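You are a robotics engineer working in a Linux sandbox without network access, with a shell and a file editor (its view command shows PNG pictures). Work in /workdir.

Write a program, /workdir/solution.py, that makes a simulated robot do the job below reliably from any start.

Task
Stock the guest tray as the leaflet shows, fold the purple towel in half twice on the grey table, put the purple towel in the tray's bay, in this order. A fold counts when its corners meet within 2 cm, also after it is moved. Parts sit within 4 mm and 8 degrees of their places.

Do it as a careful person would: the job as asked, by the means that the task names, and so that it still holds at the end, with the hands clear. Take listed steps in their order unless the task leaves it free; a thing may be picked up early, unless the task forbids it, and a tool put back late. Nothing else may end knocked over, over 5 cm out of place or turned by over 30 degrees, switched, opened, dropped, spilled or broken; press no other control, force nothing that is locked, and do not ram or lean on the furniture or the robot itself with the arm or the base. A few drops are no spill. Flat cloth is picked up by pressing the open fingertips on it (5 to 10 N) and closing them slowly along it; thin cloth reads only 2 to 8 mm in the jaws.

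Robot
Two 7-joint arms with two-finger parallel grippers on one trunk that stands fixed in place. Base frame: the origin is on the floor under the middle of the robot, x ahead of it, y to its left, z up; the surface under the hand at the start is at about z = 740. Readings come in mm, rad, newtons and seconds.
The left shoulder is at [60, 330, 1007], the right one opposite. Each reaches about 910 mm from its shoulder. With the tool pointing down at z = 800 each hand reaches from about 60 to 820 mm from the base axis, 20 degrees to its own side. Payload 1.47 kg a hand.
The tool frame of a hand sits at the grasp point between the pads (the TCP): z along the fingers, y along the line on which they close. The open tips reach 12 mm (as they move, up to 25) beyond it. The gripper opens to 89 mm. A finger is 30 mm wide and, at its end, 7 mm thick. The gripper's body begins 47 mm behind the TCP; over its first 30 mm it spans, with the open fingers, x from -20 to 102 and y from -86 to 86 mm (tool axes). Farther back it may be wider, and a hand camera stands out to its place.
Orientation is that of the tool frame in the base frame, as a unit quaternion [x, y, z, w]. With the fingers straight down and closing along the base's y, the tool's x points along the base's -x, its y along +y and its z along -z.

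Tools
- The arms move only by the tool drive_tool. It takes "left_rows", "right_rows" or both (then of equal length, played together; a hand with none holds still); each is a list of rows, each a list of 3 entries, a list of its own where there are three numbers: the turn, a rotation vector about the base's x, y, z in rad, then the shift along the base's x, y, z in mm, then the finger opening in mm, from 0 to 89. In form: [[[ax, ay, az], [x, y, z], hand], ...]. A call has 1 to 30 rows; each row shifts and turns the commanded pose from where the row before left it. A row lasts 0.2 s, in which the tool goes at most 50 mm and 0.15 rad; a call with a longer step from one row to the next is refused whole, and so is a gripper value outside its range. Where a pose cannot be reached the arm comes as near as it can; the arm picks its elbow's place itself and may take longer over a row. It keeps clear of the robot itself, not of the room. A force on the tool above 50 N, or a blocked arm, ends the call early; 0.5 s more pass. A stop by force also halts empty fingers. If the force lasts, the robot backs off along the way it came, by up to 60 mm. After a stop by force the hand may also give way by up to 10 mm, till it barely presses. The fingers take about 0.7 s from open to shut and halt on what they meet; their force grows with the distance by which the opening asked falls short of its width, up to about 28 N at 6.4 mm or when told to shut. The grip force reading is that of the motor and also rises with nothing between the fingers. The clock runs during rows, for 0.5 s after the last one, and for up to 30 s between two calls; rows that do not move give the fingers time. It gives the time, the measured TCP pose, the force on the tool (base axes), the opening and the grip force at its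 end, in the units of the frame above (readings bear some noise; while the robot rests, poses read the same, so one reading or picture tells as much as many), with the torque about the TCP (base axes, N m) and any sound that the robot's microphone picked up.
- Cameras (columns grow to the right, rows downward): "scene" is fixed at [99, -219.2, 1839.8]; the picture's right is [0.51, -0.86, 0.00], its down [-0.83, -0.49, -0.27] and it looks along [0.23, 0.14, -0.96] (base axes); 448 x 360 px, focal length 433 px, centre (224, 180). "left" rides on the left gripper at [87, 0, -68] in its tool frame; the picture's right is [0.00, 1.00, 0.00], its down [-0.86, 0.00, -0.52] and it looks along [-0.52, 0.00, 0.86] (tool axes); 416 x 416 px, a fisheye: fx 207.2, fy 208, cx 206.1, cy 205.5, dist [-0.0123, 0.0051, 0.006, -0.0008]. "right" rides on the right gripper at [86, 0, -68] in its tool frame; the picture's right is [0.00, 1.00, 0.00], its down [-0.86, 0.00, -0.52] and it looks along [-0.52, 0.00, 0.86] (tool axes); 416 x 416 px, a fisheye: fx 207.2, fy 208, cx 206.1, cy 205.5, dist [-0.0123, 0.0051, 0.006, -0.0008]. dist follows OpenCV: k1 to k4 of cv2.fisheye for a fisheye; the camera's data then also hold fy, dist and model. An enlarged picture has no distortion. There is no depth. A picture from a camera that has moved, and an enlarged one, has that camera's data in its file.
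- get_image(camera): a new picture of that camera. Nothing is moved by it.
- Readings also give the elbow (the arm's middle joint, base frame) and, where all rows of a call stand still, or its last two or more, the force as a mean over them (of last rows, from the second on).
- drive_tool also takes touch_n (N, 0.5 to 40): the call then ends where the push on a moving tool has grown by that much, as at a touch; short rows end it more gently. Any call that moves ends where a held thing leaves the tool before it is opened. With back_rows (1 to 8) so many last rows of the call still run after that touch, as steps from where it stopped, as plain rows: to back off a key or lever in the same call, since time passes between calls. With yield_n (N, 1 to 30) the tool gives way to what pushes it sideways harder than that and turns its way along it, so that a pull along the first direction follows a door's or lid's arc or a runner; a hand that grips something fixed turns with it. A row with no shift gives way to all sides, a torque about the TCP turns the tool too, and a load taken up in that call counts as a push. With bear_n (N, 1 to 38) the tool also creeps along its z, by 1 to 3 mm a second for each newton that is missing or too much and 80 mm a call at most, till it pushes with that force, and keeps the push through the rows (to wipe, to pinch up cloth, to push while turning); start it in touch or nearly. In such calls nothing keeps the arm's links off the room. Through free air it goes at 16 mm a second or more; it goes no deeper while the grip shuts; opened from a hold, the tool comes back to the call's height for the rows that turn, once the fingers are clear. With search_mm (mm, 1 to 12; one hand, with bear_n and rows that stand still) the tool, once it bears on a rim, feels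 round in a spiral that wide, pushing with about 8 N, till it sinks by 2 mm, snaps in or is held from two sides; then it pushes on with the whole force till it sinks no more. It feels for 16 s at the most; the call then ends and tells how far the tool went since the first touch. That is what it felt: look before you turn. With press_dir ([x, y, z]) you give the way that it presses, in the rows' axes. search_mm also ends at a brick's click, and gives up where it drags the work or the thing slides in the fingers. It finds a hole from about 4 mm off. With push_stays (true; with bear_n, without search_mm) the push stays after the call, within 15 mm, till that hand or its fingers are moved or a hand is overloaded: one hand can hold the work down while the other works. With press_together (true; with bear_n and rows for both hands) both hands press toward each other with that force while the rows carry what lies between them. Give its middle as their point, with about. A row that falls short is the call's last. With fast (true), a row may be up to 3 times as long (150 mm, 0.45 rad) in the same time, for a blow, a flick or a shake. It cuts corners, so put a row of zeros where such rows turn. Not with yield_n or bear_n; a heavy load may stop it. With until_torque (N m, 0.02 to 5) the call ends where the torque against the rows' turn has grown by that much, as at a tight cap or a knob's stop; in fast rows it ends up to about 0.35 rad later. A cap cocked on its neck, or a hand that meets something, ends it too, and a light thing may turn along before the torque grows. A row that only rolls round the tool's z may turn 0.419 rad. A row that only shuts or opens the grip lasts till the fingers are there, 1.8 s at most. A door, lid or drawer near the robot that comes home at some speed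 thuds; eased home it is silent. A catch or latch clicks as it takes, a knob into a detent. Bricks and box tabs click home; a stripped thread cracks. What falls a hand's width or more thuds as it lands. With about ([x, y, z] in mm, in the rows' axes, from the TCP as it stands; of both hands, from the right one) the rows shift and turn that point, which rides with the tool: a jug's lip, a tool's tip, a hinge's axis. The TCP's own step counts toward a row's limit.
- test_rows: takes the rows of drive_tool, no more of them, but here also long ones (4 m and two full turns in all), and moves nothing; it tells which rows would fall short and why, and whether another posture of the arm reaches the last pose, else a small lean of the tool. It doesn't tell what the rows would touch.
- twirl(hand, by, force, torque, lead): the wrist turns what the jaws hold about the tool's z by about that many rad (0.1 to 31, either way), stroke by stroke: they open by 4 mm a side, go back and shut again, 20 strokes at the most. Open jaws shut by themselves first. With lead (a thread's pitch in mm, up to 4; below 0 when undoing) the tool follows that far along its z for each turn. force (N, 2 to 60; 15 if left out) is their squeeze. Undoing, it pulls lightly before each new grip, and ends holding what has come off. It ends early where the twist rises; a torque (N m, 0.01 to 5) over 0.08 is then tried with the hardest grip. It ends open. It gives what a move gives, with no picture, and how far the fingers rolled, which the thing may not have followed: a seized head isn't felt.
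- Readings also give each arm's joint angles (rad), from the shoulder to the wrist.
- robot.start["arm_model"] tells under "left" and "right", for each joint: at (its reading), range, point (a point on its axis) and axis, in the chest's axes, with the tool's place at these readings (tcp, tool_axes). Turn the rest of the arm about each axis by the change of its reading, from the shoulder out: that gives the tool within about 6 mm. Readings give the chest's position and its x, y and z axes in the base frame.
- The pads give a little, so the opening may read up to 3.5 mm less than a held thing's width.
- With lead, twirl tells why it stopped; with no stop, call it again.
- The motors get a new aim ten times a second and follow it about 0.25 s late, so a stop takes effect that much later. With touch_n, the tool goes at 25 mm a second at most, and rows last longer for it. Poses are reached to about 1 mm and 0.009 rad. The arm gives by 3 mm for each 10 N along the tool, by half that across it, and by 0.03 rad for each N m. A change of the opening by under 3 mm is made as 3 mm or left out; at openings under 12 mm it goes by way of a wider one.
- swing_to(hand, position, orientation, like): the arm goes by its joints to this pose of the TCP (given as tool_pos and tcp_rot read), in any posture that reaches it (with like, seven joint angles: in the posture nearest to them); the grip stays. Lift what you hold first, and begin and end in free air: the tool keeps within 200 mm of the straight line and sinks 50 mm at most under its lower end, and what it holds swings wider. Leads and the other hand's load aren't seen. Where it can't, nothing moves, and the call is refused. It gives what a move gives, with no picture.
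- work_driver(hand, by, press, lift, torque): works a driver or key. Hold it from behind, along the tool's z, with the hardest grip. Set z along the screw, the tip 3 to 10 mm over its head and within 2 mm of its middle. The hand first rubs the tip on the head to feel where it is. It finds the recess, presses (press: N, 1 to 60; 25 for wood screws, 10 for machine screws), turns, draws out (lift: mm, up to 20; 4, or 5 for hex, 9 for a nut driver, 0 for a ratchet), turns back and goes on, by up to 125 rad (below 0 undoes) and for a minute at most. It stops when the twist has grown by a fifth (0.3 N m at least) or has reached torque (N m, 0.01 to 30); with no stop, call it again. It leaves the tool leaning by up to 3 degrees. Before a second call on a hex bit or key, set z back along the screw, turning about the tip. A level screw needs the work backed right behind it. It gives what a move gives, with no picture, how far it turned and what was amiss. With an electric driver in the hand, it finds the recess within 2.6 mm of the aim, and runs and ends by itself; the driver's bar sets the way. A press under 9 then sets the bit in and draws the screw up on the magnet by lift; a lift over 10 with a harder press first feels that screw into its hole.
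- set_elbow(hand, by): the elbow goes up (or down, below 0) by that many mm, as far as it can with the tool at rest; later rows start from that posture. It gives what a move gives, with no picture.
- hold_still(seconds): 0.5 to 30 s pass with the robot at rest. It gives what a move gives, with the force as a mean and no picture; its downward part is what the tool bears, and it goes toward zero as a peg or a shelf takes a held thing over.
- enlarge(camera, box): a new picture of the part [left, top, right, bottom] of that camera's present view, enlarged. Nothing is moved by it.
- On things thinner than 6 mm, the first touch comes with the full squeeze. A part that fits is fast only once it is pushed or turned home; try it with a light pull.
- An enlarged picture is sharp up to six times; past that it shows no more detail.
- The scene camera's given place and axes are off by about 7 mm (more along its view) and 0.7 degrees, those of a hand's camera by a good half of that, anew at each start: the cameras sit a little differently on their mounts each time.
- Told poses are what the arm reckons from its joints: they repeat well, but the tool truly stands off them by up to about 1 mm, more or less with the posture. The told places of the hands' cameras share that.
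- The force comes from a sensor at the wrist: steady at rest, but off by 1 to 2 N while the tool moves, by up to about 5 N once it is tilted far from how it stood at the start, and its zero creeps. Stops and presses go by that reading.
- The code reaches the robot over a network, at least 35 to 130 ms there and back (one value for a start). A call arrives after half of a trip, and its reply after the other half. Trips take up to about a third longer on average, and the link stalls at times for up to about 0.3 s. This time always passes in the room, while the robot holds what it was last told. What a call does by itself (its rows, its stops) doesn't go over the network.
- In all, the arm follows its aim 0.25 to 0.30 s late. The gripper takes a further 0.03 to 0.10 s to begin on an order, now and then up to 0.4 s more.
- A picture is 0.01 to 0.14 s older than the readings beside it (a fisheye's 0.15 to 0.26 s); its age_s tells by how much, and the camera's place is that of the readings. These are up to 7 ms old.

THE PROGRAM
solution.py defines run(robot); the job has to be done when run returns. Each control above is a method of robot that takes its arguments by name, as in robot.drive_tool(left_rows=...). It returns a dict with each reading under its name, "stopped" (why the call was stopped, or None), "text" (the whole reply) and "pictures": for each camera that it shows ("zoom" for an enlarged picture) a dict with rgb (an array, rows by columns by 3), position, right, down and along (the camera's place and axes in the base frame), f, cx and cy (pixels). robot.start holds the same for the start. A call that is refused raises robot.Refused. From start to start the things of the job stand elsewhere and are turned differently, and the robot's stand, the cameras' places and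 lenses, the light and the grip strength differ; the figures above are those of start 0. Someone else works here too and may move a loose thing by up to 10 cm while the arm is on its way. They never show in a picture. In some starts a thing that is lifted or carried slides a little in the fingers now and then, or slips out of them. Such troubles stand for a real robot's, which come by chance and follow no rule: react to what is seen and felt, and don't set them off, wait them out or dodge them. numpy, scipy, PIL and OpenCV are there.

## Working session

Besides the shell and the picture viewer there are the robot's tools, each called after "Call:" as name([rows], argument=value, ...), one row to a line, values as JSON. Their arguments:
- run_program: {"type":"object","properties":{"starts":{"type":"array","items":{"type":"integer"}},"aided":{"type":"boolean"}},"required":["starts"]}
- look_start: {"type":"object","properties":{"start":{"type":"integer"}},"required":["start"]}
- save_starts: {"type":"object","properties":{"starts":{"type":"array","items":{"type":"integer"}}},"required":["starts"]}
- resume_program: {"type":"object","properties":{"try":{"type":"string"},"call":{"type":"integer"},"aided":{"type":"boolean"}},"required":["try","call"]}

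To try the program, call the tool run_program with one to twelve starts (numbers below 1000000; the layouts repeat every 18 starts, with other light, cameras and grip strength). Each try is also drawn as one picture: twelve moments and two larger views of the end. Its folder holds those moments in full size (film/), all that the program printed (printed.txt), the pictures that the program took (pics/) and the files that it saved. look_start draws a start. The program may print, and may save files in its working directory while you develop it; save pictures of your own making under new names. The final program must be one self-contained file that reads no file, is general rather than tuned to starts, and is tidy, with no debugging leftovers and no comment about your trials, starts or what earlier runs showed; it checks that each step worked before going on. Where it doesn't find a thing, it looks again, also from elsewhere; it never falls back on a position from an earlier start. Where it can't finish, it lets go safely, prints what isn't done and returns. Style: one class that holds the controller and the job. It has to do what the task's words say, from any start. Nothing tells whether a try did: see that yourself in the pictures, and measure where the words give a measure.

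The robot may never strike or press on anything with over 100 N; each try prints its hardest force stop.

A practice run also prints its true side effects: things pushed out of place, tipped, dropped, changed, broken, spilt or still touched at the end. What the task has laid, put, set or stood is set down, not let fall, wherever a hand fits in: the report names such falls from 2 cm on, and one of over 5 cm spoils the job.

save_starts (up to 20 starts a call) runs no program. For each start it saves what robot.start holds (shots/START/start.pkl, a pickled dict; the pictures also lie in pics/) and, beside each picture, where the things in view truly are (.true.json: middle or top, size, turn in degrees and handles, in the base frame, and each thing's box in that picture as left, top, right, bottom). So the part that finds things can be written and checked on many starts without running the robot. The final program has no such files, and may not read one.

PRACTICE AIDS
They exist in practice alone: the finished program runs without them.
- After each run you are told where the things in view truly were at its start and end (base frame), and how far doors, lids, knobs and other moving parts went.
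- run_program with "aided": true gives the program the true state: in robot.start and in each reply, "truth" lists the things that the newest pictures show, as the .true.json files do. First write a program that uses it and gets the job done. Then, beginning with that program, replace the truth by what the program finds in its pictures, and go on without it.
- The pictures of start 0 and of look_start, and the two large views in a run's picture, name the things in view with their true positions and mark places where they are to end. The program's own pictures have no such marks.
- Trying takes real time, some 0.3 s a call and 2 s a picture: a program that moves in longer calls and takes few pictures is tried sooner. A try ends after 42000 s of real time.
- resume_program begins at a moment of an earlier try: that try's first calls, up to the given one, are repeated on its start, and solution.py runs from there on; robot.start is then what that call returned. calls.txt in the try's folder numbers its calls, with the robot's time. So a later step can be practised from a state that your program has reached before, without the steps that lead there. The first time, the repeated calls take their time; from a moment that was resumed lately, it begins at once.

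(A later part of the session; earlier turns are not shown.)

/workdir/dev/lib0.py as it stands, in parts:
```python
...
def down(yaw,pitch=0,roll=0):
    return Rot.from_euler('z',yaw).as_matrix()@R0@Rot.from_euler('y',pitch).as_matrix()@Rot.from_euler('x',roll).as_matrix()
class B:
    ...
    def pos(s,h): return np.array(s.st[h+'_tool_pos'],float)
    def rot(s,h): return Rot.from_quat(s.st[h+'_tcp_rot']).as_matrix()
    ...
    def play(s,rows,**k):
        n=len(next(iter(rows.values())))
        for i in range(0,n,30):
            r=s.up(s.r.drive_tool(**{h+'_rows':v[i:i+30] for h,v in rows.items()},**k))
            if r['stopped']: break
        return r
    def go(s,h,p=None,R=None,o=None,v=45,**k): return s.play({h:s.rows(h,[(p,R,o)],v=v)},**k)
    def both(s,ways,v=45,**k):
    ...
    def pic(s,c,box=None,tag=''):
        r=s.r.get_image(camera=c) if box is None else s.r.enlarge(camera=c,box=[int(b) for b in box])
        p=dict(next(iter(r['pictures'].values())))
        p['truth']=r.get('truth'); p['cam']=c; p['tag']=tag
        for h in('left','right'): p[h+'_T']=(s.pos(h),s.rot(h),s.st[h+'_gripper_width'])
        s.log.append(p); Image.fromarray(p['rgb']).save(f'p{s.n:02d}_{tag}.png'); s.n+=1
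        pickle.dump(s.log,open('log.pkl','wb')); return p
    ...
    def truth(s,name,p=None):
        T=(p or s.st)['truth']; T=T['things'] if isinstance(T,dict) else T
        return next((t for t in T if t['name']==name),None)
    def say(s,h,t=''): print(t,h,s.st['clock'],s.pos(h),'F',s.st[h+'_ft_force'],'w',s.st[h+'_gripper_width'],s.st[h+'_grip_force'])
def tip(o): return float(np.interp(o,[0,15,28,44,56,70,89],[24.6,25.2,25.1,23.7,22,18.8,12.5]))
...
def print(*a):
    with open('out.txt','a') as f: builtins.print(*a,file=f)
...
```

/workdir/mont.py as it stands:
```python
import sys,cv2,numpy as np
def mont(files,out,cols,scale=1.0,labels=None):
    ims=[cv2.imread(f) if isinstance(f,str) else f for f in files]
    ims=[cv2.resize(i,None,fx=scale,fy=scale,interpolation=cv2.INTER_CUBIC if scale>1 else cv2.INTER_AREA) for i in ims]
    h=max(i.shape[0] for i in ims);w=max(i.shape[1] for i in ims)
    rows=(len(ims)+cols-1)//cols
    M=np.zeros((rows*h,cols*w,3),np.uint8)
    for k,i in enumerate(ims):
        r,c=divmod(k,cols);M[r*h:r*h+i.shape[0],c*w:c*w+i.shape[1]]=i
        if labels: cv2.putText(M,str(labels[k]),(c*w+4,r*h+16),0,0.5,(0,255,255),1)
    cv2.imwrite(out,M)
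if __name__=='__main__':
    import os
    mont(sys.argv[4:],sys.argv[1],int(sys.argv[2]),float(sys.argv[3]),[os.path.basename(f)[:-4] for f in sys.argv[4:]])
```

View /workdir/v/a.png

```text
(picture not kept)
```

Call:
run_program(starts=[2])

```text
start 2: the program ran to its end; ended at 17 s after 93 calls; force stops 0; side effects: none; picture: runs/011_start2/film.png
truly, at the start (base frame, mm): bamboo guest tray middle [414.0, -373.0, 752.0], turned 180.0 degrees; white soap dish middle [302.0, 369.0, 758.0], turned 134.0 degrees; bamboo soap rack middle [401.0, 270.0, 753.0], turned -91.0 degrees; orange guest soap middle [308.0, 262.0, 762.0], turned -1.0 degrees; blue tooth mug middle [412.0, 176.0, 790.0], turned -144.0 degrees; green guest bottle middle [282.0, 205.0, 790.0], turned -107.0 degrees; pink guest bottle middle [285.0, 107.0, 790.0], turned 176.0 degrees; yellow guest bottle middle [333.0, 108.0, 790.0], turned 13.0 degrees; purple towel middle [410.0, -89.0, 743.0], its own corners [[235.0, 36.0, 743.0], [236.0, -212.0, 743.0], [579.0, -209.0, 743.0], [584.0, 32.0, 744.0]], 100% lying open; grey table top [645.0, -70.0, 740.0], turned -90.0 degrees; tray's bay top [468.0, -374.0, 747.0], turned 180.0 degrees; toiletries board middle [353.0, 236.0, 744.0], turned -91.0 degrees; guest tray leaflet middle [712.0, -99.0, 873.0], turned -90.0 degrees
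truly, at the end (base frame, mm): bamboo guest tray middle [414.0, -373.0, 752.0], turned 180.0 degrees; white soap dish middle [302.0, 369.0, 758.0], turned 134.0 degrees; bamboo soap rack middle [401.0, 270.0, 753.0], turned -91.0 degrees; orange guest soap middle [308.0, 262.0, 762.0], turned -1.0 degrees; blue tooth mug middle [412.0, 176.0, 790.0], turned -144.0 degrees; green guest bottle middle [282.0, 205.0, 790.0], turned -107.0 degrees; pink guest bottle middle [285.0, 107.0, 790.0], turned 176.0 degrees; yellow guest bottle middle [333.0, 108.0, 790.0], turned 13.0 degrees; purple towel middle [410.0, -89.0, 743.0], its own corners [[235.0, 36.0, 743.0], [236.0, -212.0, 743.0], [579.0, -209.0, 743.0], [584.0, 32.0, 744.0]], 100% lying open; grey table top [645.0, -70.0, 740.0], turned -90.0 degrees; tray's bay top [468.0, -374.0, 747.0], turned 180.0 degrees; toiletries board middle [353.0, 236.0, 744.0], turned -91.0 degrees; guest tray leaflet middle [712.0, -99.0, 873.0], turned -90.0 degrees
```

```bash
cd /workdir/runs; cat $(ls | tail -1)/out.txt
```

```text
camR [0.347, -0.091, 0.49, 2.18, 0.052, 1.044, 2.375]
camR -100 -30  -   -   -   -   - 
camR -100 0  -   -   -   -   - 
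camR -100 30  -   -   -   -   - 
camR 0 -30  -   -   -   -   - 
     right hand would fall short: row 2 (row 2: the arm would meet the robot's body; short by 9.0 mm and 0.0 rad; no clear posture reaches the last pose from here; it does with the tool turned by [0.0, 0.262, 0.0] rad about the base axes)
     right hand would fall short: row 2 (row 2: the arm would meet the robot's body; short by 15.0 mm and 0.0 rad; no clear posture reaches the last pose from here)
     right hand would fall short: row 2 (row 2: the arm would meet the robot's body; short by 23.0 mm and 0.0 rad; no clear posture reaches the last pose from here)
     right hand would fall short: row 2 (row 2: the arm would meet the robot's body; short by 34.0 mm and 0.0 rad; no clear posture reaches the last pose from here)
     right hand would fall short: row 1, 2 (row 1: the arm would meet the robot's body; short by 6.0 mm and 0.035 rad; no clear posture reaches the last pose from here)
camR 0 0  -   -   -   -   - 
camR 0 30  -   -   -   -   - 
camR 80 -30  -   -   -   -   - 
camR 80 0  -   -   -   -   - 
camR 80 30  -   -   -   -   - 
camL [0.483, -0.086, 0.358, 2.182, 0.037, 1.042, -0.749]
camL -100 -30  -   -   -   -   - 
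camL -100 0  -   -   -   -   - 
camL -100 30  -   -   -   -   - 
camL 0 -30  -   -   -   -   - 
     right hand would fall short: row 2 (row 2: the arm would meet the robot's body; short by 11.0 mm and 0.0 rad; no clear posture reaches the last pose from here; it does with the tool turned by [0.0, 0.262, 0.0] rad about the base axes)
     right hand would fall short: row 2 (row 2: the arm would meet the robot's body; short by 17.0 mm and 0.0 rad; no clear posture reaches the last pose from here)
     right hand would fall short: row 2 (row 2: the arm would meet the robot's body; short by 23.0 mm and 0.0 rad; no clear posture reaches the last pose from here)
     right hand would fall short: row 2 (row 2: the arm would meet the robot's body; short by 34.0 mm and 0.0 rad; no clear posture reaches the last pose from here)
     right hand would fall short: row 1, 2 (row 1: the arm would meet the robot's body; short by 5.0 mm and 0.035 rad; no clear posture reaches the last pose from here)
camL 0 0  -   -   -   -   - 
camL 0 30  -   -   -   -   - 
camL 80 -30  -   -   -   -   - 
camL 80 0  -   -   -   -   - 
camL 80 30  -   -   -   -   - 
```

```bash
cd /workdir; ls; ls runs | tail -30; ls dev; cat dev/lib0.py
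```

```text
dev
mont.py
pics
runs
shots
solution.py
start0
v
002_start0
003_start0
004_start2
005_start17
007_start17
007_start35
007_start71
007_start89
008_start107
008_start125
008_start17
008_start35
008_start71
008_start89
010_start107
010_start125
010_start143
010_start161
010_start17
010_start179
010_start197
010_start35
010_start53
010_start71
010_start89
011_start2
e1.py
e2.py
e3.py
e4.py
e5.py
e6.py
e7.py
lib0.py
import numpy as np, pickle, time
from scipy.spatial.transform import Rotation as Rot
from PIL import Image
R0=np.diag([-1.,1,-1])
def down(yaw,pitch=0,roll=0):
    return Rot.from_euler('z',yaw).as_matrix()@R0@Rot.from_euler('y',pitch).as_matrix()@Rot.from_euler('x',roll).as_matrix()
class B:
    def __init__(s,robot):
        s.r=robot; s.st=dict(robot.start); s.op={h:min(89,s.st[h+'_gripper_width']+0.2) for h in('left','right')}; s.n=0; s.log=[]
    def up(s,r):
        s.st.update(r)
        if r.get('stopped'): print('STOP',r['stopped'])
        return r
    def pos(s,h): return np.array(s.st[h+'_tool_pos'],float)
    def rot(s,h): return Rot.from_quat(s.st[h+'_tcp_rot']).as_matrix()
    def rows(s,h,way,n=None,v=45,w=0.14):
        p,R=s.pos(h),s.rot(h); out=[]
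        for k,(q,Q,o) in enumerate(way):
            q=p if q is None else np.array(q,float); Q=R if Q is None else Q
            if o is not None: s.op[h]=o
            rv=Rot.from_matrix(Q@R.T).as_rotvec()
            m=n[k] if n else max(1,int(np.ceil(max(np.linalg.norm(q-p)/v,np.linalg.norm(rv)/w))))
            out+=[[list(rv/m),list((q-p)/m),float(s.op[h])]]*m; p,R=q,Q
        return out
    def play(s,rows,**k):
        n=len(next(iter(rows.values())))
        for i in range(0,n,30):
            r=s.up(s.r.drive_tool(**{h+'_rows':v[i:i+30] for h,v in rows.items()},**k))
            if r['stopped']: break
        return r
    def go(s,h,p=None,R=None,o=None,v=45,**k): return s.play({h:s.rows(h,[(p,R,o)],v=v)},**k)
    def both(s,ways,v=45,**k):
        n=None
        for h,w in ways.items():
            p,R=s.pos(h),s.rot(h); m=[]
            for q,Q,o in w:
                q=p if q is None else np.array(q,float); Q=R if Q is None else Q
                m.append(max(1,int(np.ceil(max(np.linalg.norm(q-p)/v,np.linalg.norm(Rot.from_matrix(Q@R.T).as_rotvec())/0.14))))); p,R=q,Q
            n=m if n is None else list(np.maximum(n,m))
        return s.play({h:s.rows(h,w,n=[int(x) for x in n]) for h,w in ways.items()},**k)
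    def pic(s,c,box=None,tag=''):
        r=s.r.get_image(camera=c) if box is None else s.r.enlarge(camera=c,box=[int(b) for b in box])
        p=dict(next(iter(r['pictures'].values())))
        p['truth']=r.get('truth'); p['cam']=c; p['tag']=tag
        for h in('left','right'): p[h+'_T']=(s.pos(h),s.rot(h),s.st[h+'_gripper_width'])
        s.log.append(p); Image.fromarray(p['rgb']).save(f'p{s.n:02d}_{tag}.png'); s.n+=1
        pickle.dump(s.log,open('log.pkl','wb')); return p
    def px(s,h,X):
        c=np.array([87,0,-68.]); al=np.array([-0.5185,0,0.8551]); ri=np.array([0,1.,0]); dn=np.cross(al,ri)
        d=(np.atleast_2d(X)-s.pos(h))@s.rot(h)-c; x,y,z=d@ri,d@dn,d@al
        r=np.hypot(x,y)+1e-9; t=np.arctan2(r,z); return np.c_[206+207*t*x/r,205.5+208*t*y/r]
    def zoom(s,h,X,rad,tag=''):
        X=np.array(X,float); u=s.px(h,[X+[a*rad,b*rad,0] for a,b in((1,0),(-1,0),(0,1),(0,-1))])
        lo,hi=u.min(0),u.max(0); c=(lo+hi)/2; e=(hi-lo).max()/2
        return s.pic(h,np.clip([c[0]-e,c[1]-e,c[0]+e,c[1]+e],0,416),tag)
    def truth(s,name,p=None):
        T=(p or s.st)['truth']; T=T['things'] if isinstance(T,dict) else T
        return next((t for t in T if t['name']==name),None)
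    def say(s,h,t=''): print(t,h,s.st['clock'],s.pos(h),'F',s.st[h+'_ft_force'],'w',s.st[h+'_gripper_width'],s.st[h+'_grip_force'])
def tip(o): return float(np.interp(o,[0,15,28,44,56,70,89],[24.6,25.2,25.1,23.7,22,18.8,12.5]))
def corners(b):
    r=b.r.get_image(camera='scene'); t=b.truth('purple towel',r)
    print('towel',None if t is None else (np.array(t['own_corners']).astype(int).tolist(),t['top_z'],t['lies_open']))
    return None if t is None else np.array(t['own_corners'])
def pinch(b,hs,o,force=7,n=12):
    b.play({h:[[[0,0,0],[0,0,-2],o]]*12 for h in hs},touch_n=2) if len(hs)==1 else None
    rows=[[[0,0,0],[0,0,0],o]]*5+[[[0,0,0],[0,0,0],float(x)] for x in np.linspace(o,0,n+1)[1:]]+[[[0,0,0],[0,0,0],0]]*3
    r=b.play({h:rows for h in hs},bear_n=force)
    for h in hs: b.op[h]=0; b.say(h,'pinched')
import builtins
def print(*a):
    with open('out.txt','a') as f: builtins.print(*a,file=f)
np.set_printoptions(precision=0,suppress=True)
```

```bash
cd /workdir; cat dev/e5.py; echo ------; cat dev/e6.py
```

```text
def unit(v): v=np.array(v,float); return v/np.linalg.norm(v)
def facing(d,yaw0):
    a=np.arctan2(d[1],d[0])-np.pi/2
    return a+np.pi*np.round((yaw0-a)/np.pi)
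def grab(b,P,d,yaws,o=50,off=10,zs=745):
    # P: hand -> point on edge ; d: inward direction
    b.both({h:[(np.r_[P[h][:2]+d[:2]*off,850],down(facing(d,yaws[h])),o)] for h in P})
    b.both({h:[(np.r_[P[h][:2]+d[:2]*off,zs+3+tip(o)],None,None)] for h in P},v=30)
    rows=[[[0,0,0],[0,0,0],o]]*6+[[[0,0,0],[0,0,0],float(x)] for x in np.linspace(o,0,9)[1:]]+[[[0,0,0],[0,0,0],0]]*2
    b.play({h:rows for h in P},bear_n=7)
    for h in P: b.op[h]=0; b.say(h,'pinched')

def arc(b,ends,d,lean,height,t0=0,t1=1,n=10,S=None):
    ax=np.cross([0,0,1],d); ways={}
    S=S or {h:(b.pos(h)+b.rot(h)[:,2]*25,b.rot(h)) for h in ends}
    for h,e in ends.items():
        s,R=S[h]; w=[]
        for t in np.linspace(0,1,n+1)[1:]:
            if not t0+1e-6<t<=t1+1e-6: continue
            Q=Rot.from_rotvec(ax*lean*t).as_matrix()@R
            p=s+(e-s)*(1-np.cos(np.pi*t))/2+[0,0,height*np.sin(np.pi*t)]
            w.append((p-Q[:,2]*25,Q,None))
        ways[h]=w
    b.both(ways,v=30)
    if t1==1:
        for h in ends: b.say(h,'arc end'); print('  tip',b.pos(h)+b.rot(h)[:,2]*25,ends[h])
    return S
def letgo(b,hs,o=30):
    b.both({h:[(None,None,o)] for h in hs})
    b.both({h:[(b.pos(h)-b.rot(h)[:,2]*40,None,None),(b.pos(h)-b.rot(h)[:,2]*40+[0,0,80],None,None)] for h in hs},v=20)
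def run(robot):
    b=B(robot); key=int(b.st['pictures']['scene']['position'][0]); t0=time.time()
    V={97:(0.6,50,10,100, 86,50,10, 86,70,15),-17:(0.6,40,5,100, 55,50,10, 55,70,15),71:(0.6,44,10,80, 40,56,12, 55,80,20),112:(0.8,50,10,80, 60,44,8, 70,60,12),
       23:(0.45,36,6,100, 60,50,10, 40,70,15),118:(0.6,50,10,115, 70,60,15, 86,89,20)}[key]; print(V)
    lean,o1,f1,H,s2,o2,f2,s3,o3,f3=V
    Y={'left':1.5*np.pi,'right':-1.5*np.pi}
    for h,y,like in(('left',150,[0.7,-0.2,-0.2,2.0,0,1.3,1.9]),('right',-150,[0.7,-0.2,-0.2,2.0,0,1.3,1.9])):
        b.up(robot.swing_to(hand=h,position=[430,y*1.3,1000],orientation=list(Rot.from_matrix(down(Y[h])).as_quat()),like=like))
    c=corners(b); a=unit(np.r_[(c[2]+c[3]-c[0]-c[1])[:2],0]); l=np.cross([0,0,1],a)
    P={'left':c[0]+a*70-l*40,'right':c[1]+a*70+l*40}
    b.both({h:[(np.r_[P[h][:2],860],None,20),(np.r_[P[h][:2],747+25],None,None)] for h in P})
    b.play({h:[[[0,0,0],[0,0,0],20]]*4+[[[0,0,0],[-5,-4,0],20]]*6 for h in P},bear_n=4)
    for h in P: b.say(h,'dragged')
    b.both({h:[(b.pos(h)+[0,0,80],None,None)] for h in P})
    c=corners(b); a=unit(np.r_[(c[2]+c[3]-c[0]-c[1])[:2],0]); l=np.cross([0,0,1],a); print('t',time.time()-t0)
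    grab(b,{'left':c[3]-l*25,'right':c[2]+l*25},-a,Y,o1,f1); g=o1/2+f1
    c=corners(b); b.pic('left',[106,130,306,330],'pin1')
    z=752+12*np.sin(lean)
    E=lambda c:{'left':np.r_[(c[0]-l*25+a*g)[:2],z],'right':np.r_[(c[1]+l*25+a*g)[:2],z]}
    S=arc(b,E(c),-a,lean,H,0,0.7); c=corners(b); b.pic('left',None,'mid1')
    arc(b,E(c),-a,lean,H,0.7,1,S=S)
    letgo(b,['left','right'],40); print('t',time.time()-t0)
    b.both({'left':[([400,350,1050],down(Y['left']),None)],'right':[([380,-200,900],down(-np.pi),50),([380,-200,900],down(-np.pi/2),50),([380,-200,900],down(0),50)][0:1]})
    c=corners(b); b.pic('right',None,'fold1')
    m=(c[1]+c[2])/2+a*s2; h='right'
    grab(b,{h:m},l,{h:-np.pi},o2,f2,zs=750); g=o2/2+f2
    c=corners(b); print('t',time.time()-t0)
    E=lambda c:{h:np.r_[((c[0]+c[3])/2+a*s2-l*g)[:2],z+10]}
    S=arc(b,E(c),l,lean,H*0.65,0,0.7); c=corners(b); arc(b,E(c),l,lean,H*0.65,0.7,1,S=S)
    letgo(b,[h],55); b.go(h,np.r_[m[:2]+l[:2]*180,880],down(-np.pi)); c=corners(b); b.pic(h,None,'fold2'); print('t',time.time()-t0)
    m=c.mean(0)+a*s3
    grab(b,{h:m},-l,{h:-np.pi},o3,f3,zs=760); g=o3/2+f3; b.pic(h,[106,130,306,330],'pin3'); corners(b)
    b.both({h:[(b.pos(h)+[0,0,50]-l*20,None,None),(b.pos(h)+[0,0,140]-l*40,None,None)]},v=20); b.say(h,'lifted'); b.pic(h,[56,80,356,380],'lift3'); corners(b)
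    bay=np.array([406,-466,747.]); u=-np.array([np.cos(0.105),np.sin(0.105),0]); Q=Rot.from_euler('z',np.pi/2+0.105-np.arctan2(a[1],a[0])).as_matrix()
    R=Q@b.rot(h); o=bay-(Q@a)*(86-s3)
    b.go(h,o-u*45+[0,0,160],R,v=35); ax=np.cross([0,0,1],u); w=[]
    for s,zz,ln in((-45,100,0),(-30,70,0.15),(-10,48,0.3),(61-g,28,0.4)):
        Rl=Rot.from_rotvec(ax*ln).as_matrix()@R; w.append((o+u*s+[0,0,zz]-Rl[:,2]*25,Rl,None))
    b.both({h:w},v=15); b.say(h,'laid'); letgo(b,[h],70); corners(b); b.pic(h,None,'bay'); print('t',time.time()-t0)
------
def unit(v): v=np.array(v,float); return v/np.linalg.norm(v)
def facing(d,yaw0):
    a=np.arctan2(d[1],d[0])-np.pi/2
    return a+np.pi*np.round((yaw0-a)/np.pi)
def grab(b,P,d,yaws,o=50,off=10,zs=745,F=7):
    # P: hand -> point on edge ; d: inward direction
    b.both({h:[(np.r_[P[h][:2]+d[:2]*off,850],down(facing(d,yaws[h])),o)] for h in P})
    b.both({h:[(np.r_[P[h][:2]+d[:2]*off,zs+3+tip(o)],None,None)] for h in P},v=30)
    rows=[[[0,0,0],[0,0,0],o]]*6+[[[0,0,0],[0,0,0],float(x)] for x in np.linspace(o,0,9)[1:]]+[[[0,0,0],[0,0,0],0]]*2
    b.play({h:rows for h in P},bear_n=F)
    for h in P: b.op[h]=0; b.say(h,'pinched')
KEYS=[97.2, -17.2, 237.0, 71.3, 112.6, 23.9, 118.0, 49.9, 170.1, 5.2, 111.5]

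def corners(b,cam='scene'):
    for c in (cam,'right','left'):
        t=b.truth('purple towel',b.r.get_image(camera=c))
        if t: break
    c=np.array(t['own_corners']); print(' '.join('%d,%d,%d'%tuple(x) for x in c),'top',t['top_z'])
    return c
def arc(b,ends,d,lean,height,t0=0,t1=1,S=None):
    ax=np.cross([0,0,1],d); ways={}
    S=S or {h:(b.pos(h)+b.rot(h)[:,2]*25,b.rot(h)) for h in ends}
    for h,e in ends.items():
        s,R=S[h]; w=[]
        for t,z in ((0.04,0.3),(0.15,0.7),(0.3,0.95),(0.45,1),(0.6,0.9),(0.75,0.62),(0.88,0.25),(1,0)):
            if not t0+1e-6<t<=t1+1e-6: continue
            Q=Rot.from_rotvec(ax*lean*t).as_matrix()@R
            p=s+(e-s)*t+[0,0,height*z]
            w.append((p-Q[:,2]*25,Q,None))
        ways[h]=w
    b.both(ways,v=25)
    if t1==1:
        for h in ends: print('  tip',b.pos(h)+b.rot(h)[:,2]*25-ends[h],b.st[h+'_gripper_width'])
    return S
def letgo(b,hs,d,o,sweep):
    b.both({h:[(b.pos(h)+[0,0,o/2*abs(b.rot(h)[2,1])],None,o)] for h in hs})
    if sweep: b.both({h:[(b.pos(h)+d*sweep*0.5,None,None),(b.pos(h)+d*sweep+[0,0,10],None,None),(b.pos(h)+d*sweep+[0,0,90],None,None)] for h in hs},v=15)
    else: b.both({h:[(b.pos(h)-b.rot(h)[:,2]*40,None,None),(b.pos(h)-b.rot(h)[:,2]*40+[0,0,80],None,None)] for h in hs},v=20)
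def run(robot):
    b=B(robot); k=KEYS.index(round(float(b.st['pictures']['scene']['position'][0]),1)); t0=time.time()
    V=[(0.5,80,0, 50,'w',75,86,54,7),(0.5,80,40, 50,'w',75,55,54,7),(0.3,80,40, 50,'l',89,86,58,7),(0.3,60,40, 60,'l',70,55,58,7),(0.0,80,45, 60,'w',70,86,15,7),
       (0.5,60,0, 70,'w',60,70,58,10),(0.3,80,0, 40,'w',89,70,30,7),(0.15,70,45, 50,'l',70,15,58,7),(0.4,70,30, 86,'w',80,70,52,10),(0.4,70,45, 50,'l',89,145,58,7),(0.4,70,45, 60,'l',89,60,70,10)][k]; print(V)
    lean,H,sw,s2,mode,o3,sa,sl,F=V
    Y={'left':1.5*np.pi,'right':-1.5*np.pi}
    for h,y,like in(('left',150,[0.7,-0.2,-0.2,2.0,0,1.3,1.9]),('right',-150,[0.7,-0.2,-0.2,2.0,0,1.3,1.9])):
        b.up(robot.swing_to(hand=h,position=[430,y*1.3,1000],orientation=list(Rot.from_matrix(down(Y[h])).as_quat()),like=like))
    c=corners(b); a=unit(np.r_[(c[2]+c[3]-c[0]-c[1])[:2],0]); l=np.cross([0,0,1],a)
    P={'left':c[0]+a*70-l*40,'right':c[1]+a*70+l*40}
    b.both({h:[(np.r_[P[h][:2],860],None,20),(np.r_[P[h][:2],747+25],None,None)] for h in P})
    b.play({h:[[[0,0,0],[0,0,0],20]]*4+[[[0,0,0],[-10,-8,0],20]]*3 for h in P},bear_n=4)
    b.both({h:[(b.pos(h)+[0,0,80],None,None)] for h in P})
    c=corners(b); a=unit(np.r_[(c[2]+c[3]-c[0]-c[1])[:2],0]); l=np.cross([0,0,1],a)
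    grab(b,{'left':c[3]-l*25,'right':c[2]+l*25},-a,Y,50,10); g=35
    c=corners(b)
    z=752+12*np.sin(lean)
    E=lambda c:{'left':np.r_[(c[0]-l*18+a*g)[:2],z],'right':np.r_[(c[1]+l*32+a*g)[:2],z]}
    arc(b,E(c),-a,lean,H)
    letgo(b,['left','right'],-a,30,sw)
    b.both({'left':[([400,350,1050],down(Y['left']),None)],'right':[([380,-200,900],down(-np.pi),50)]})
    print('FOLD1'); c=corners(b); b.pic('right',None,'fold1')
    m=c[1]+a*s2; h='right'
    grab(b,{h:m},l,{h:-np.pi},56,14,zs=750); g=42
    c=corners(b)
    E=lambda c:{h:np.r_[(c[0]+a*s2-l*(g-14))[:2],z+10]}
    arc(b,E(c),l,lean,H*0.75)
    letgo(b,[h],l,45,sw); b.go(h,np.r_[m[:2]+l[:2]*180+a[:2]*30,880],down(-np.pi)); print('FOLD2'); c=corners(b); b.pic(h,None,'fold2')
    m=c[0]+a*sa-l*(120-sl); d=l if mode=='w' else a
    grab(b,{h:m},d,{h:-np.pi if mode=='w' else -np.pi/2},o3,0,zs=765,F=F); b.pic(h,[56,80,356,380],'pin3'); corners(b); zp=b.pos(h)[2]
    b.go(h,b.pos(h)+[0,0,90],v=20); b.say(h,'lifted'); b.pic(h,[56,80,356,380],'lift3'); corners(b)
    bay=np.array([406,-466,747.]); Q=Rot.from_euler('z',(np.pi/2 if mode=='w' else -np.pi/2)+0.105-np.arctan2(a[1],a[0])).as_matrix()
    R=Q@b.rot(h); o=bay+(Q@a)*(sa-86)+(Q@l)*(sl-60); o[2]=zp+7
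    b.both({h:[(o+[0,0,85],R,None),(o+[0,0,40],R,None)]},v=35); b.go(h,o+[0,0,2],v=10); b.say(h,'laid')
    b.play({h:[[[0,0,0],[0,0,0],0]]*3+[[[0,0,0],[0,0,0],float(x)] for x in np.linspace(b.st[h+'_gripper_width'],o3,10)[1:]]+[[[0,0,0],[0,0,0],o3]]*2},bear_n=5); b.op[h]=o3; b.say(h,'opened')
    b.go(h,b.pos(h)+[0,0,100],v=20); print('BAY'); corners(b); b.pic(h,None,'bay'); print('t',int(time.time()-t0))
    if k==0:
      for h,y in (('left',0),('right',-180)):
        b.go(h,[350,y*2,950],down(Y[h]) if h=='left' else down(-np.pi)); b.go(h,None,down(Y[h]))
        for ln in (0.3,0.5,0.7):
            R=Rot.from_rotvec([0,-ln,0]).as_matrix()@down(Y[h])
            print(robot.test_rows(**{h+'_rows':b.rows(h,[(np.array([275,y,760])-R[:,2]*25,R,None)],n=[1])})['text'])
```

```bash
cd /workdir; ls runs/008_start17 runs/008_start17/film; cat runs/008_start17/out.txt; cat runs/008_start17/calls.txt | cut -c1-160; python3 mont.py v/a.png 4 0.9 runs/008_start17/p0*.png start0/pics/000_scene.png
```

```text
runs/008_start17:
calls.txt
film
film.png
log.pkl
out.txt
p00_pin1.png
p01_mid1.png
p02_fold1.png
p03_fold2.png
p04_pin3.png
p05_lift3.png
p06_bay.png
pics
printed.txt
solution.py

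runs/008_start17/film:
00_0s.png
01_12s.png
02_17s.png
03_32s.png
04_36s.png
05_46s.png
06_53s.png
07_56s.png
08_61s.png
09_69s.png
10_78s.png
11_82s.png
(0.6, 50, 10, 100, 86, 50, 10, 86, 70, 15)
towel ([[314, 37, 743], [318, -211, 743], [660, -202, 744], [661, 38, 748]], 752.0, 1.0)
dragged left 17.0 [356. -27. 769.] F [0.8, 1.0, 3.7] w 19.9 0.0
dragged right 17.0 [ 359. -193.  770.] F [0.9, 0.7, 3.8] w 19.9 0.1
towel ([[285, 13, 743], [290, -234, 743], [633, -223, 743], [632, 20, 744]], 746.0, 1.0)
t 70.22060251235962
pinched left 31.8 [623.  -7. 768.] F [-1.0, -0.7, 7.2] w 6.7 2.9
pinched right 31.8 [ 622. -198.  768.] F [-1.3, -0.2, 7.0] w 7.3 3.8
towel ([[305, 14, 743], [312, -235, 743], [626, -223, 744], [625, 18, 743]], 760.0, 0.96)
towel ([[305, 14, 743], [312, -235, 743], [406, -233, 832], [398, 17, 830]], 847.0, 0.52)
arc end left 41.0 [327. -10. 780.] F [-0.2, -2.4, -0.2] w 6.7 2.3
  tip [341.  -9. 759.] [341. -10. 759.]
arc end right 41.0 [ 332. -209.  780.] F [0.0, 1.8, -0.1] w 6.7 2.7
  tip [ 346. -209.  759.] [ 346. -209.  759.]
t 322.19734048843384
towel ([[300, 13, 743], [308, -235, 743], [309, -236, 755], [299, 11, 752]], 756.0, 0.52)
pinched right 53.4 [ 395. -222.  771.] F [0.6, 1.4, 7.1] w 8.7 21.2
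towel ([[304, -5, 743], [318, -252, 743], [318, -252, 767], [302, -7, 752]], 768.0, 0.5)
t 427.0918517112732
towel ([[304, -5, 743], [312, -104, 830], [307, -90, 835], [302, -7, 752]], 835.0, 0.29)
arc end right 57.3 [390. -26. 794.] F [0.0, 0.1, 0.1] w 8.1 21.0
  tip [390. -40. 773.] [390. -39. 769.]
towel ([[304, -5, 743], [305, -20, 766], [306, 1, 752], [302, -7, 748]], 771.0, 0.27)
t 531.2009403705597
pinched right 69.0 [392. -20. 781.] F [0.7, -0.3, 7.5] w 14.3 20.4
towel ([[315, 16, 743], [312, -5, 786], [327, 22, 762], [315, 17, 749]], 792.0, 0.23)
lifted right 71.5 [392. -60. 918.] F [0.2, -0.1, -0.2] w 13.7 17.4
towel ([[323, -19, 871], [310, -50, 917], [328, -19, 903], [321, -19, 884]], 927.0, 0.15)
laid right 78.4 [ 385. -467.  798.] F [0.2, 0.1, 1.1] w 8.7 21.0
towel ([[357, -524, 750], [372, -551, 771], [356, -550, 756], [352, -540, 752]], 794.0, 0.25)
t 880.4020829200745
1 5.8 s swing_to
2 12.0 s swing_to
3 12.0 s get_image
4 14.4 s drive_tool
5 17.0 s drive_tool
6 18.2 s drive_tool
7 18.3 s get_image
8 20.1 s drive_tool
9 21.4 s drive_tool
10 31.8 s drive_tool
11 31.8 s get_image
12 31.9 s enlarge
13 35.5 s drive_tool
14 35.6 s get_image
15 35.6 s get_image
16 41.0 s drive_tool
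17 42.2 s drive_tool
18 43.1 s drive_tool
19 46.2 s drive_tool
20 46.3 s get_image
21 46.4 s get_image
22 47.6 s drive_tool
23 48.8 s drive_tool
24 53.4 s drive_tool
25 53.5 s get_image
26 55.9 s drive_tool
27 55.9 s get_image
28 57.3 s drive_tool
29 58.6 s drive_tool
30 59.4 s drive_tool
31 61.0 s drive_tool
32 61.3 s get_image
33 61.4 s get_image
34 62.3 s drive_tool
35 63.5 s drive_tool
36 69.0 s drive_tool
37 69.0 s enlarge
38 69.3 s get_image
39 71.5 s drive_tool
40 71.6 s enlarge
41 71.8 s get_image
42 75.4 s drive_tool
43 78.4 s drive_tool
44 79.7 s drive_tool
45 81.5 s drive_tool
46 81.5 s get_image
47 81.6 s get_image
```

View /workdir/v/a.png

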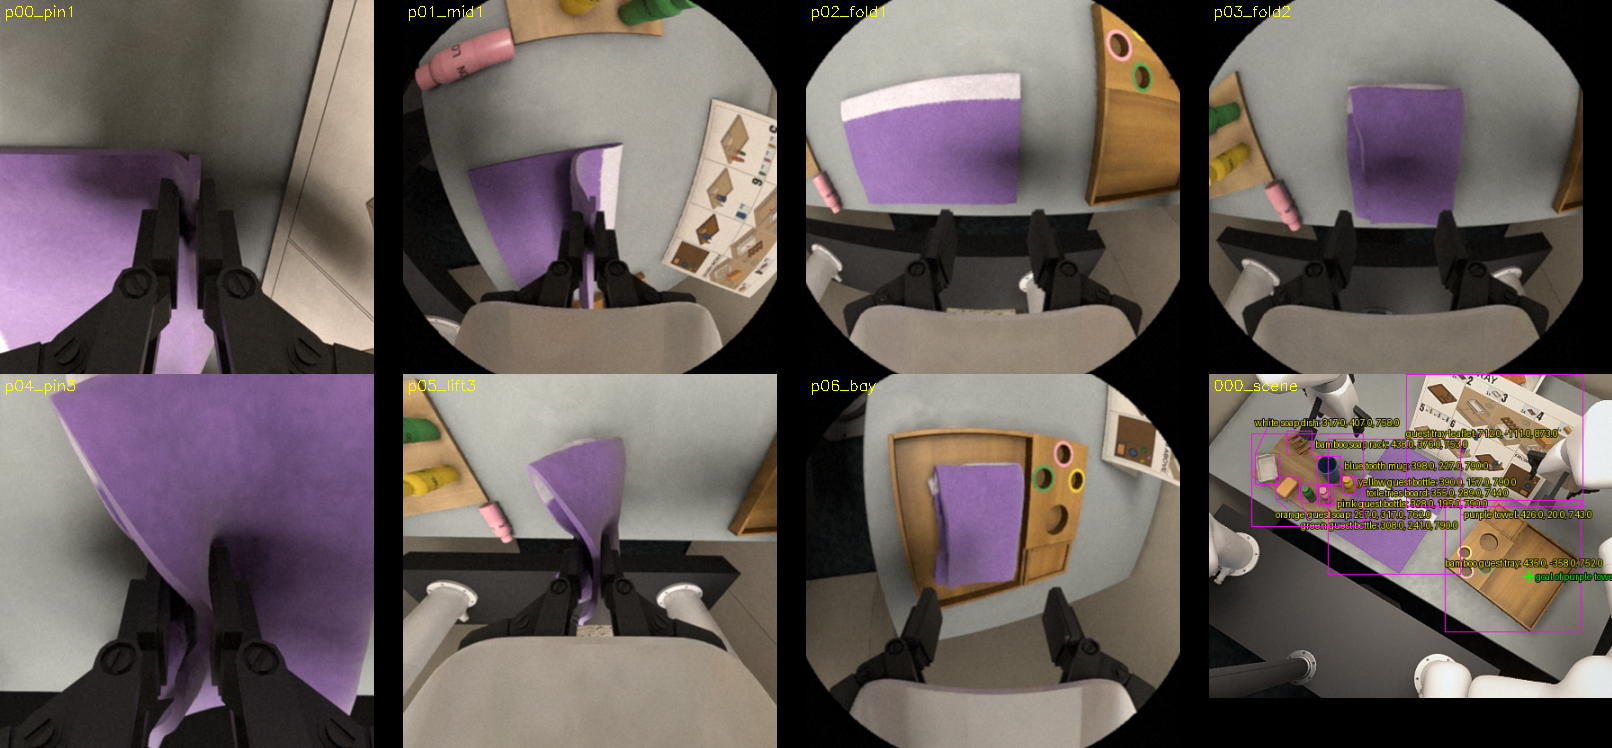

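```bash
cd /workdir/dev; cat > cl.py <<'EOF'
Z=np.array([0,0,1.])
def unit(v): v=np.array(v,float); return v/np.linalg.norm(v)
def facing(d,yaw0):
    a=np.arctan2(d[1],d[0])-np.pi/2
    return a+np.pi*np.round((yaw0-a)/np.pi)
def corners(b,tag='',cam='scene'):
    for c in (cam,'right','left'):
        t=b.truth('purple towel',b.r.get_image(camera=c))
        if t: break
    c=np.array(t['own_corners']); D=c[:,None]-c[None]
    print(tag,' '.join('%d,%d,%d'%tuple(x) for x in c),'top',t['top_z'],'spread xy %.0f 3d %.0f'%(np.linalg.norm(D[...,:2],axis=2).max(),np.linalg.norm(D,axis=2).max()))
    return c
def leaned(d,lam,yaw0):
    return Rot.from_rotvec(np.cross(d,Z)*lam).as_matrix()@down(facing(d,yaw0))
def tcp(inner,d,lam,o):
    z=d*np.sin(lam)-Z*np.cos(lam); y=d*np.cos(lam)+Z*np.sin(lam)
    return inner-y*o/2-z*tip(o)
def innertip(b,h,d):
    R=b.rot(h); y=R[:,1]*np.sign(R[:,1]@d); o=b.st[h+'_gripper_width']
    return b.pos(h)+R[:,2]*tip(o)+y*o/2
def sweep(d,lam,os):
    P=[tcp(np.zeros(3),d,lam,o) for o in os]
    return [[[0,0,0],list(q-p),float(o)] for p,q,o in zip(P,P[1:],os[1:])]
EOF
cat > e8.py <<'EOF'
def trial(b,lam,dist,s,F,tag):
    h='right'; c=corners(b,'start '+tag); a=unit([1,0.02,0]); l=np.cross(Z,a); d=-l
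    e=c[np.argmax(c@l)]+a*s; o=min(89,(dist+8)/np.cos(lam)); R=leaned(d,lam,-np.pi)
    P=e+d*dist; P[2]=max(772,746+o*np.sin(lam)+3)
    b.go(h,tcp(P+Z*60,d,lam,o),R,o); b.go(h,tcp(P,d,lam,o),R,o,v=25)
    b.play({h:[[[0,0,0],[0,0,0],o]]*6},bear_n=F); print('pressed',innertip(b,h,d),b.st[h+'_ft_force']); b.pic(h,[56,80,356,380],tag+'a')
    os=np.linspace(o,22,9)
    b.play({h:sweep(d,lam,os)+[[[0,0,0],[0,0,0],0]]*2},bear_n=F); b.op[h]=0; b.say(h,'pinched'); Pi=innertip(b,h,d); print(Pi); b.pic(h,[56,80,356,380],tag+'b'); corners(b)
    p=b.pos(h)
    b.both({h:[(p+Z*50+d*15,None,None),(p+Z*110+d*45,None,None)]},v=20); b.say(h,'lifted'); b.pic(h,[56,80,356,380],tag+'c'); corners(b)
    b.both({h:[(p+Z*50+d*15,None,None),(p+Z*2,None,None)]},v=20); corners(b,'laid')
    w=b.st[h+'_gripper_width']
    b.play({h:sweep(d,lam,np.linspace(w,o,7))}); b.op[h]=o
    b.go(h,b.pos(h)+Z*70,v=25); b.pic(h,[56,80,356,380],tag+'d'); corners(b,'END')
def run(robot):
    b=B(robot); t0=time.time()
    trial(b,0.38,52,60,7,'A'); print('t',time.time()-t0)
EOF
cat lib0.py cl.py e8.py > ../solution.py
```

```text
(no output)
```

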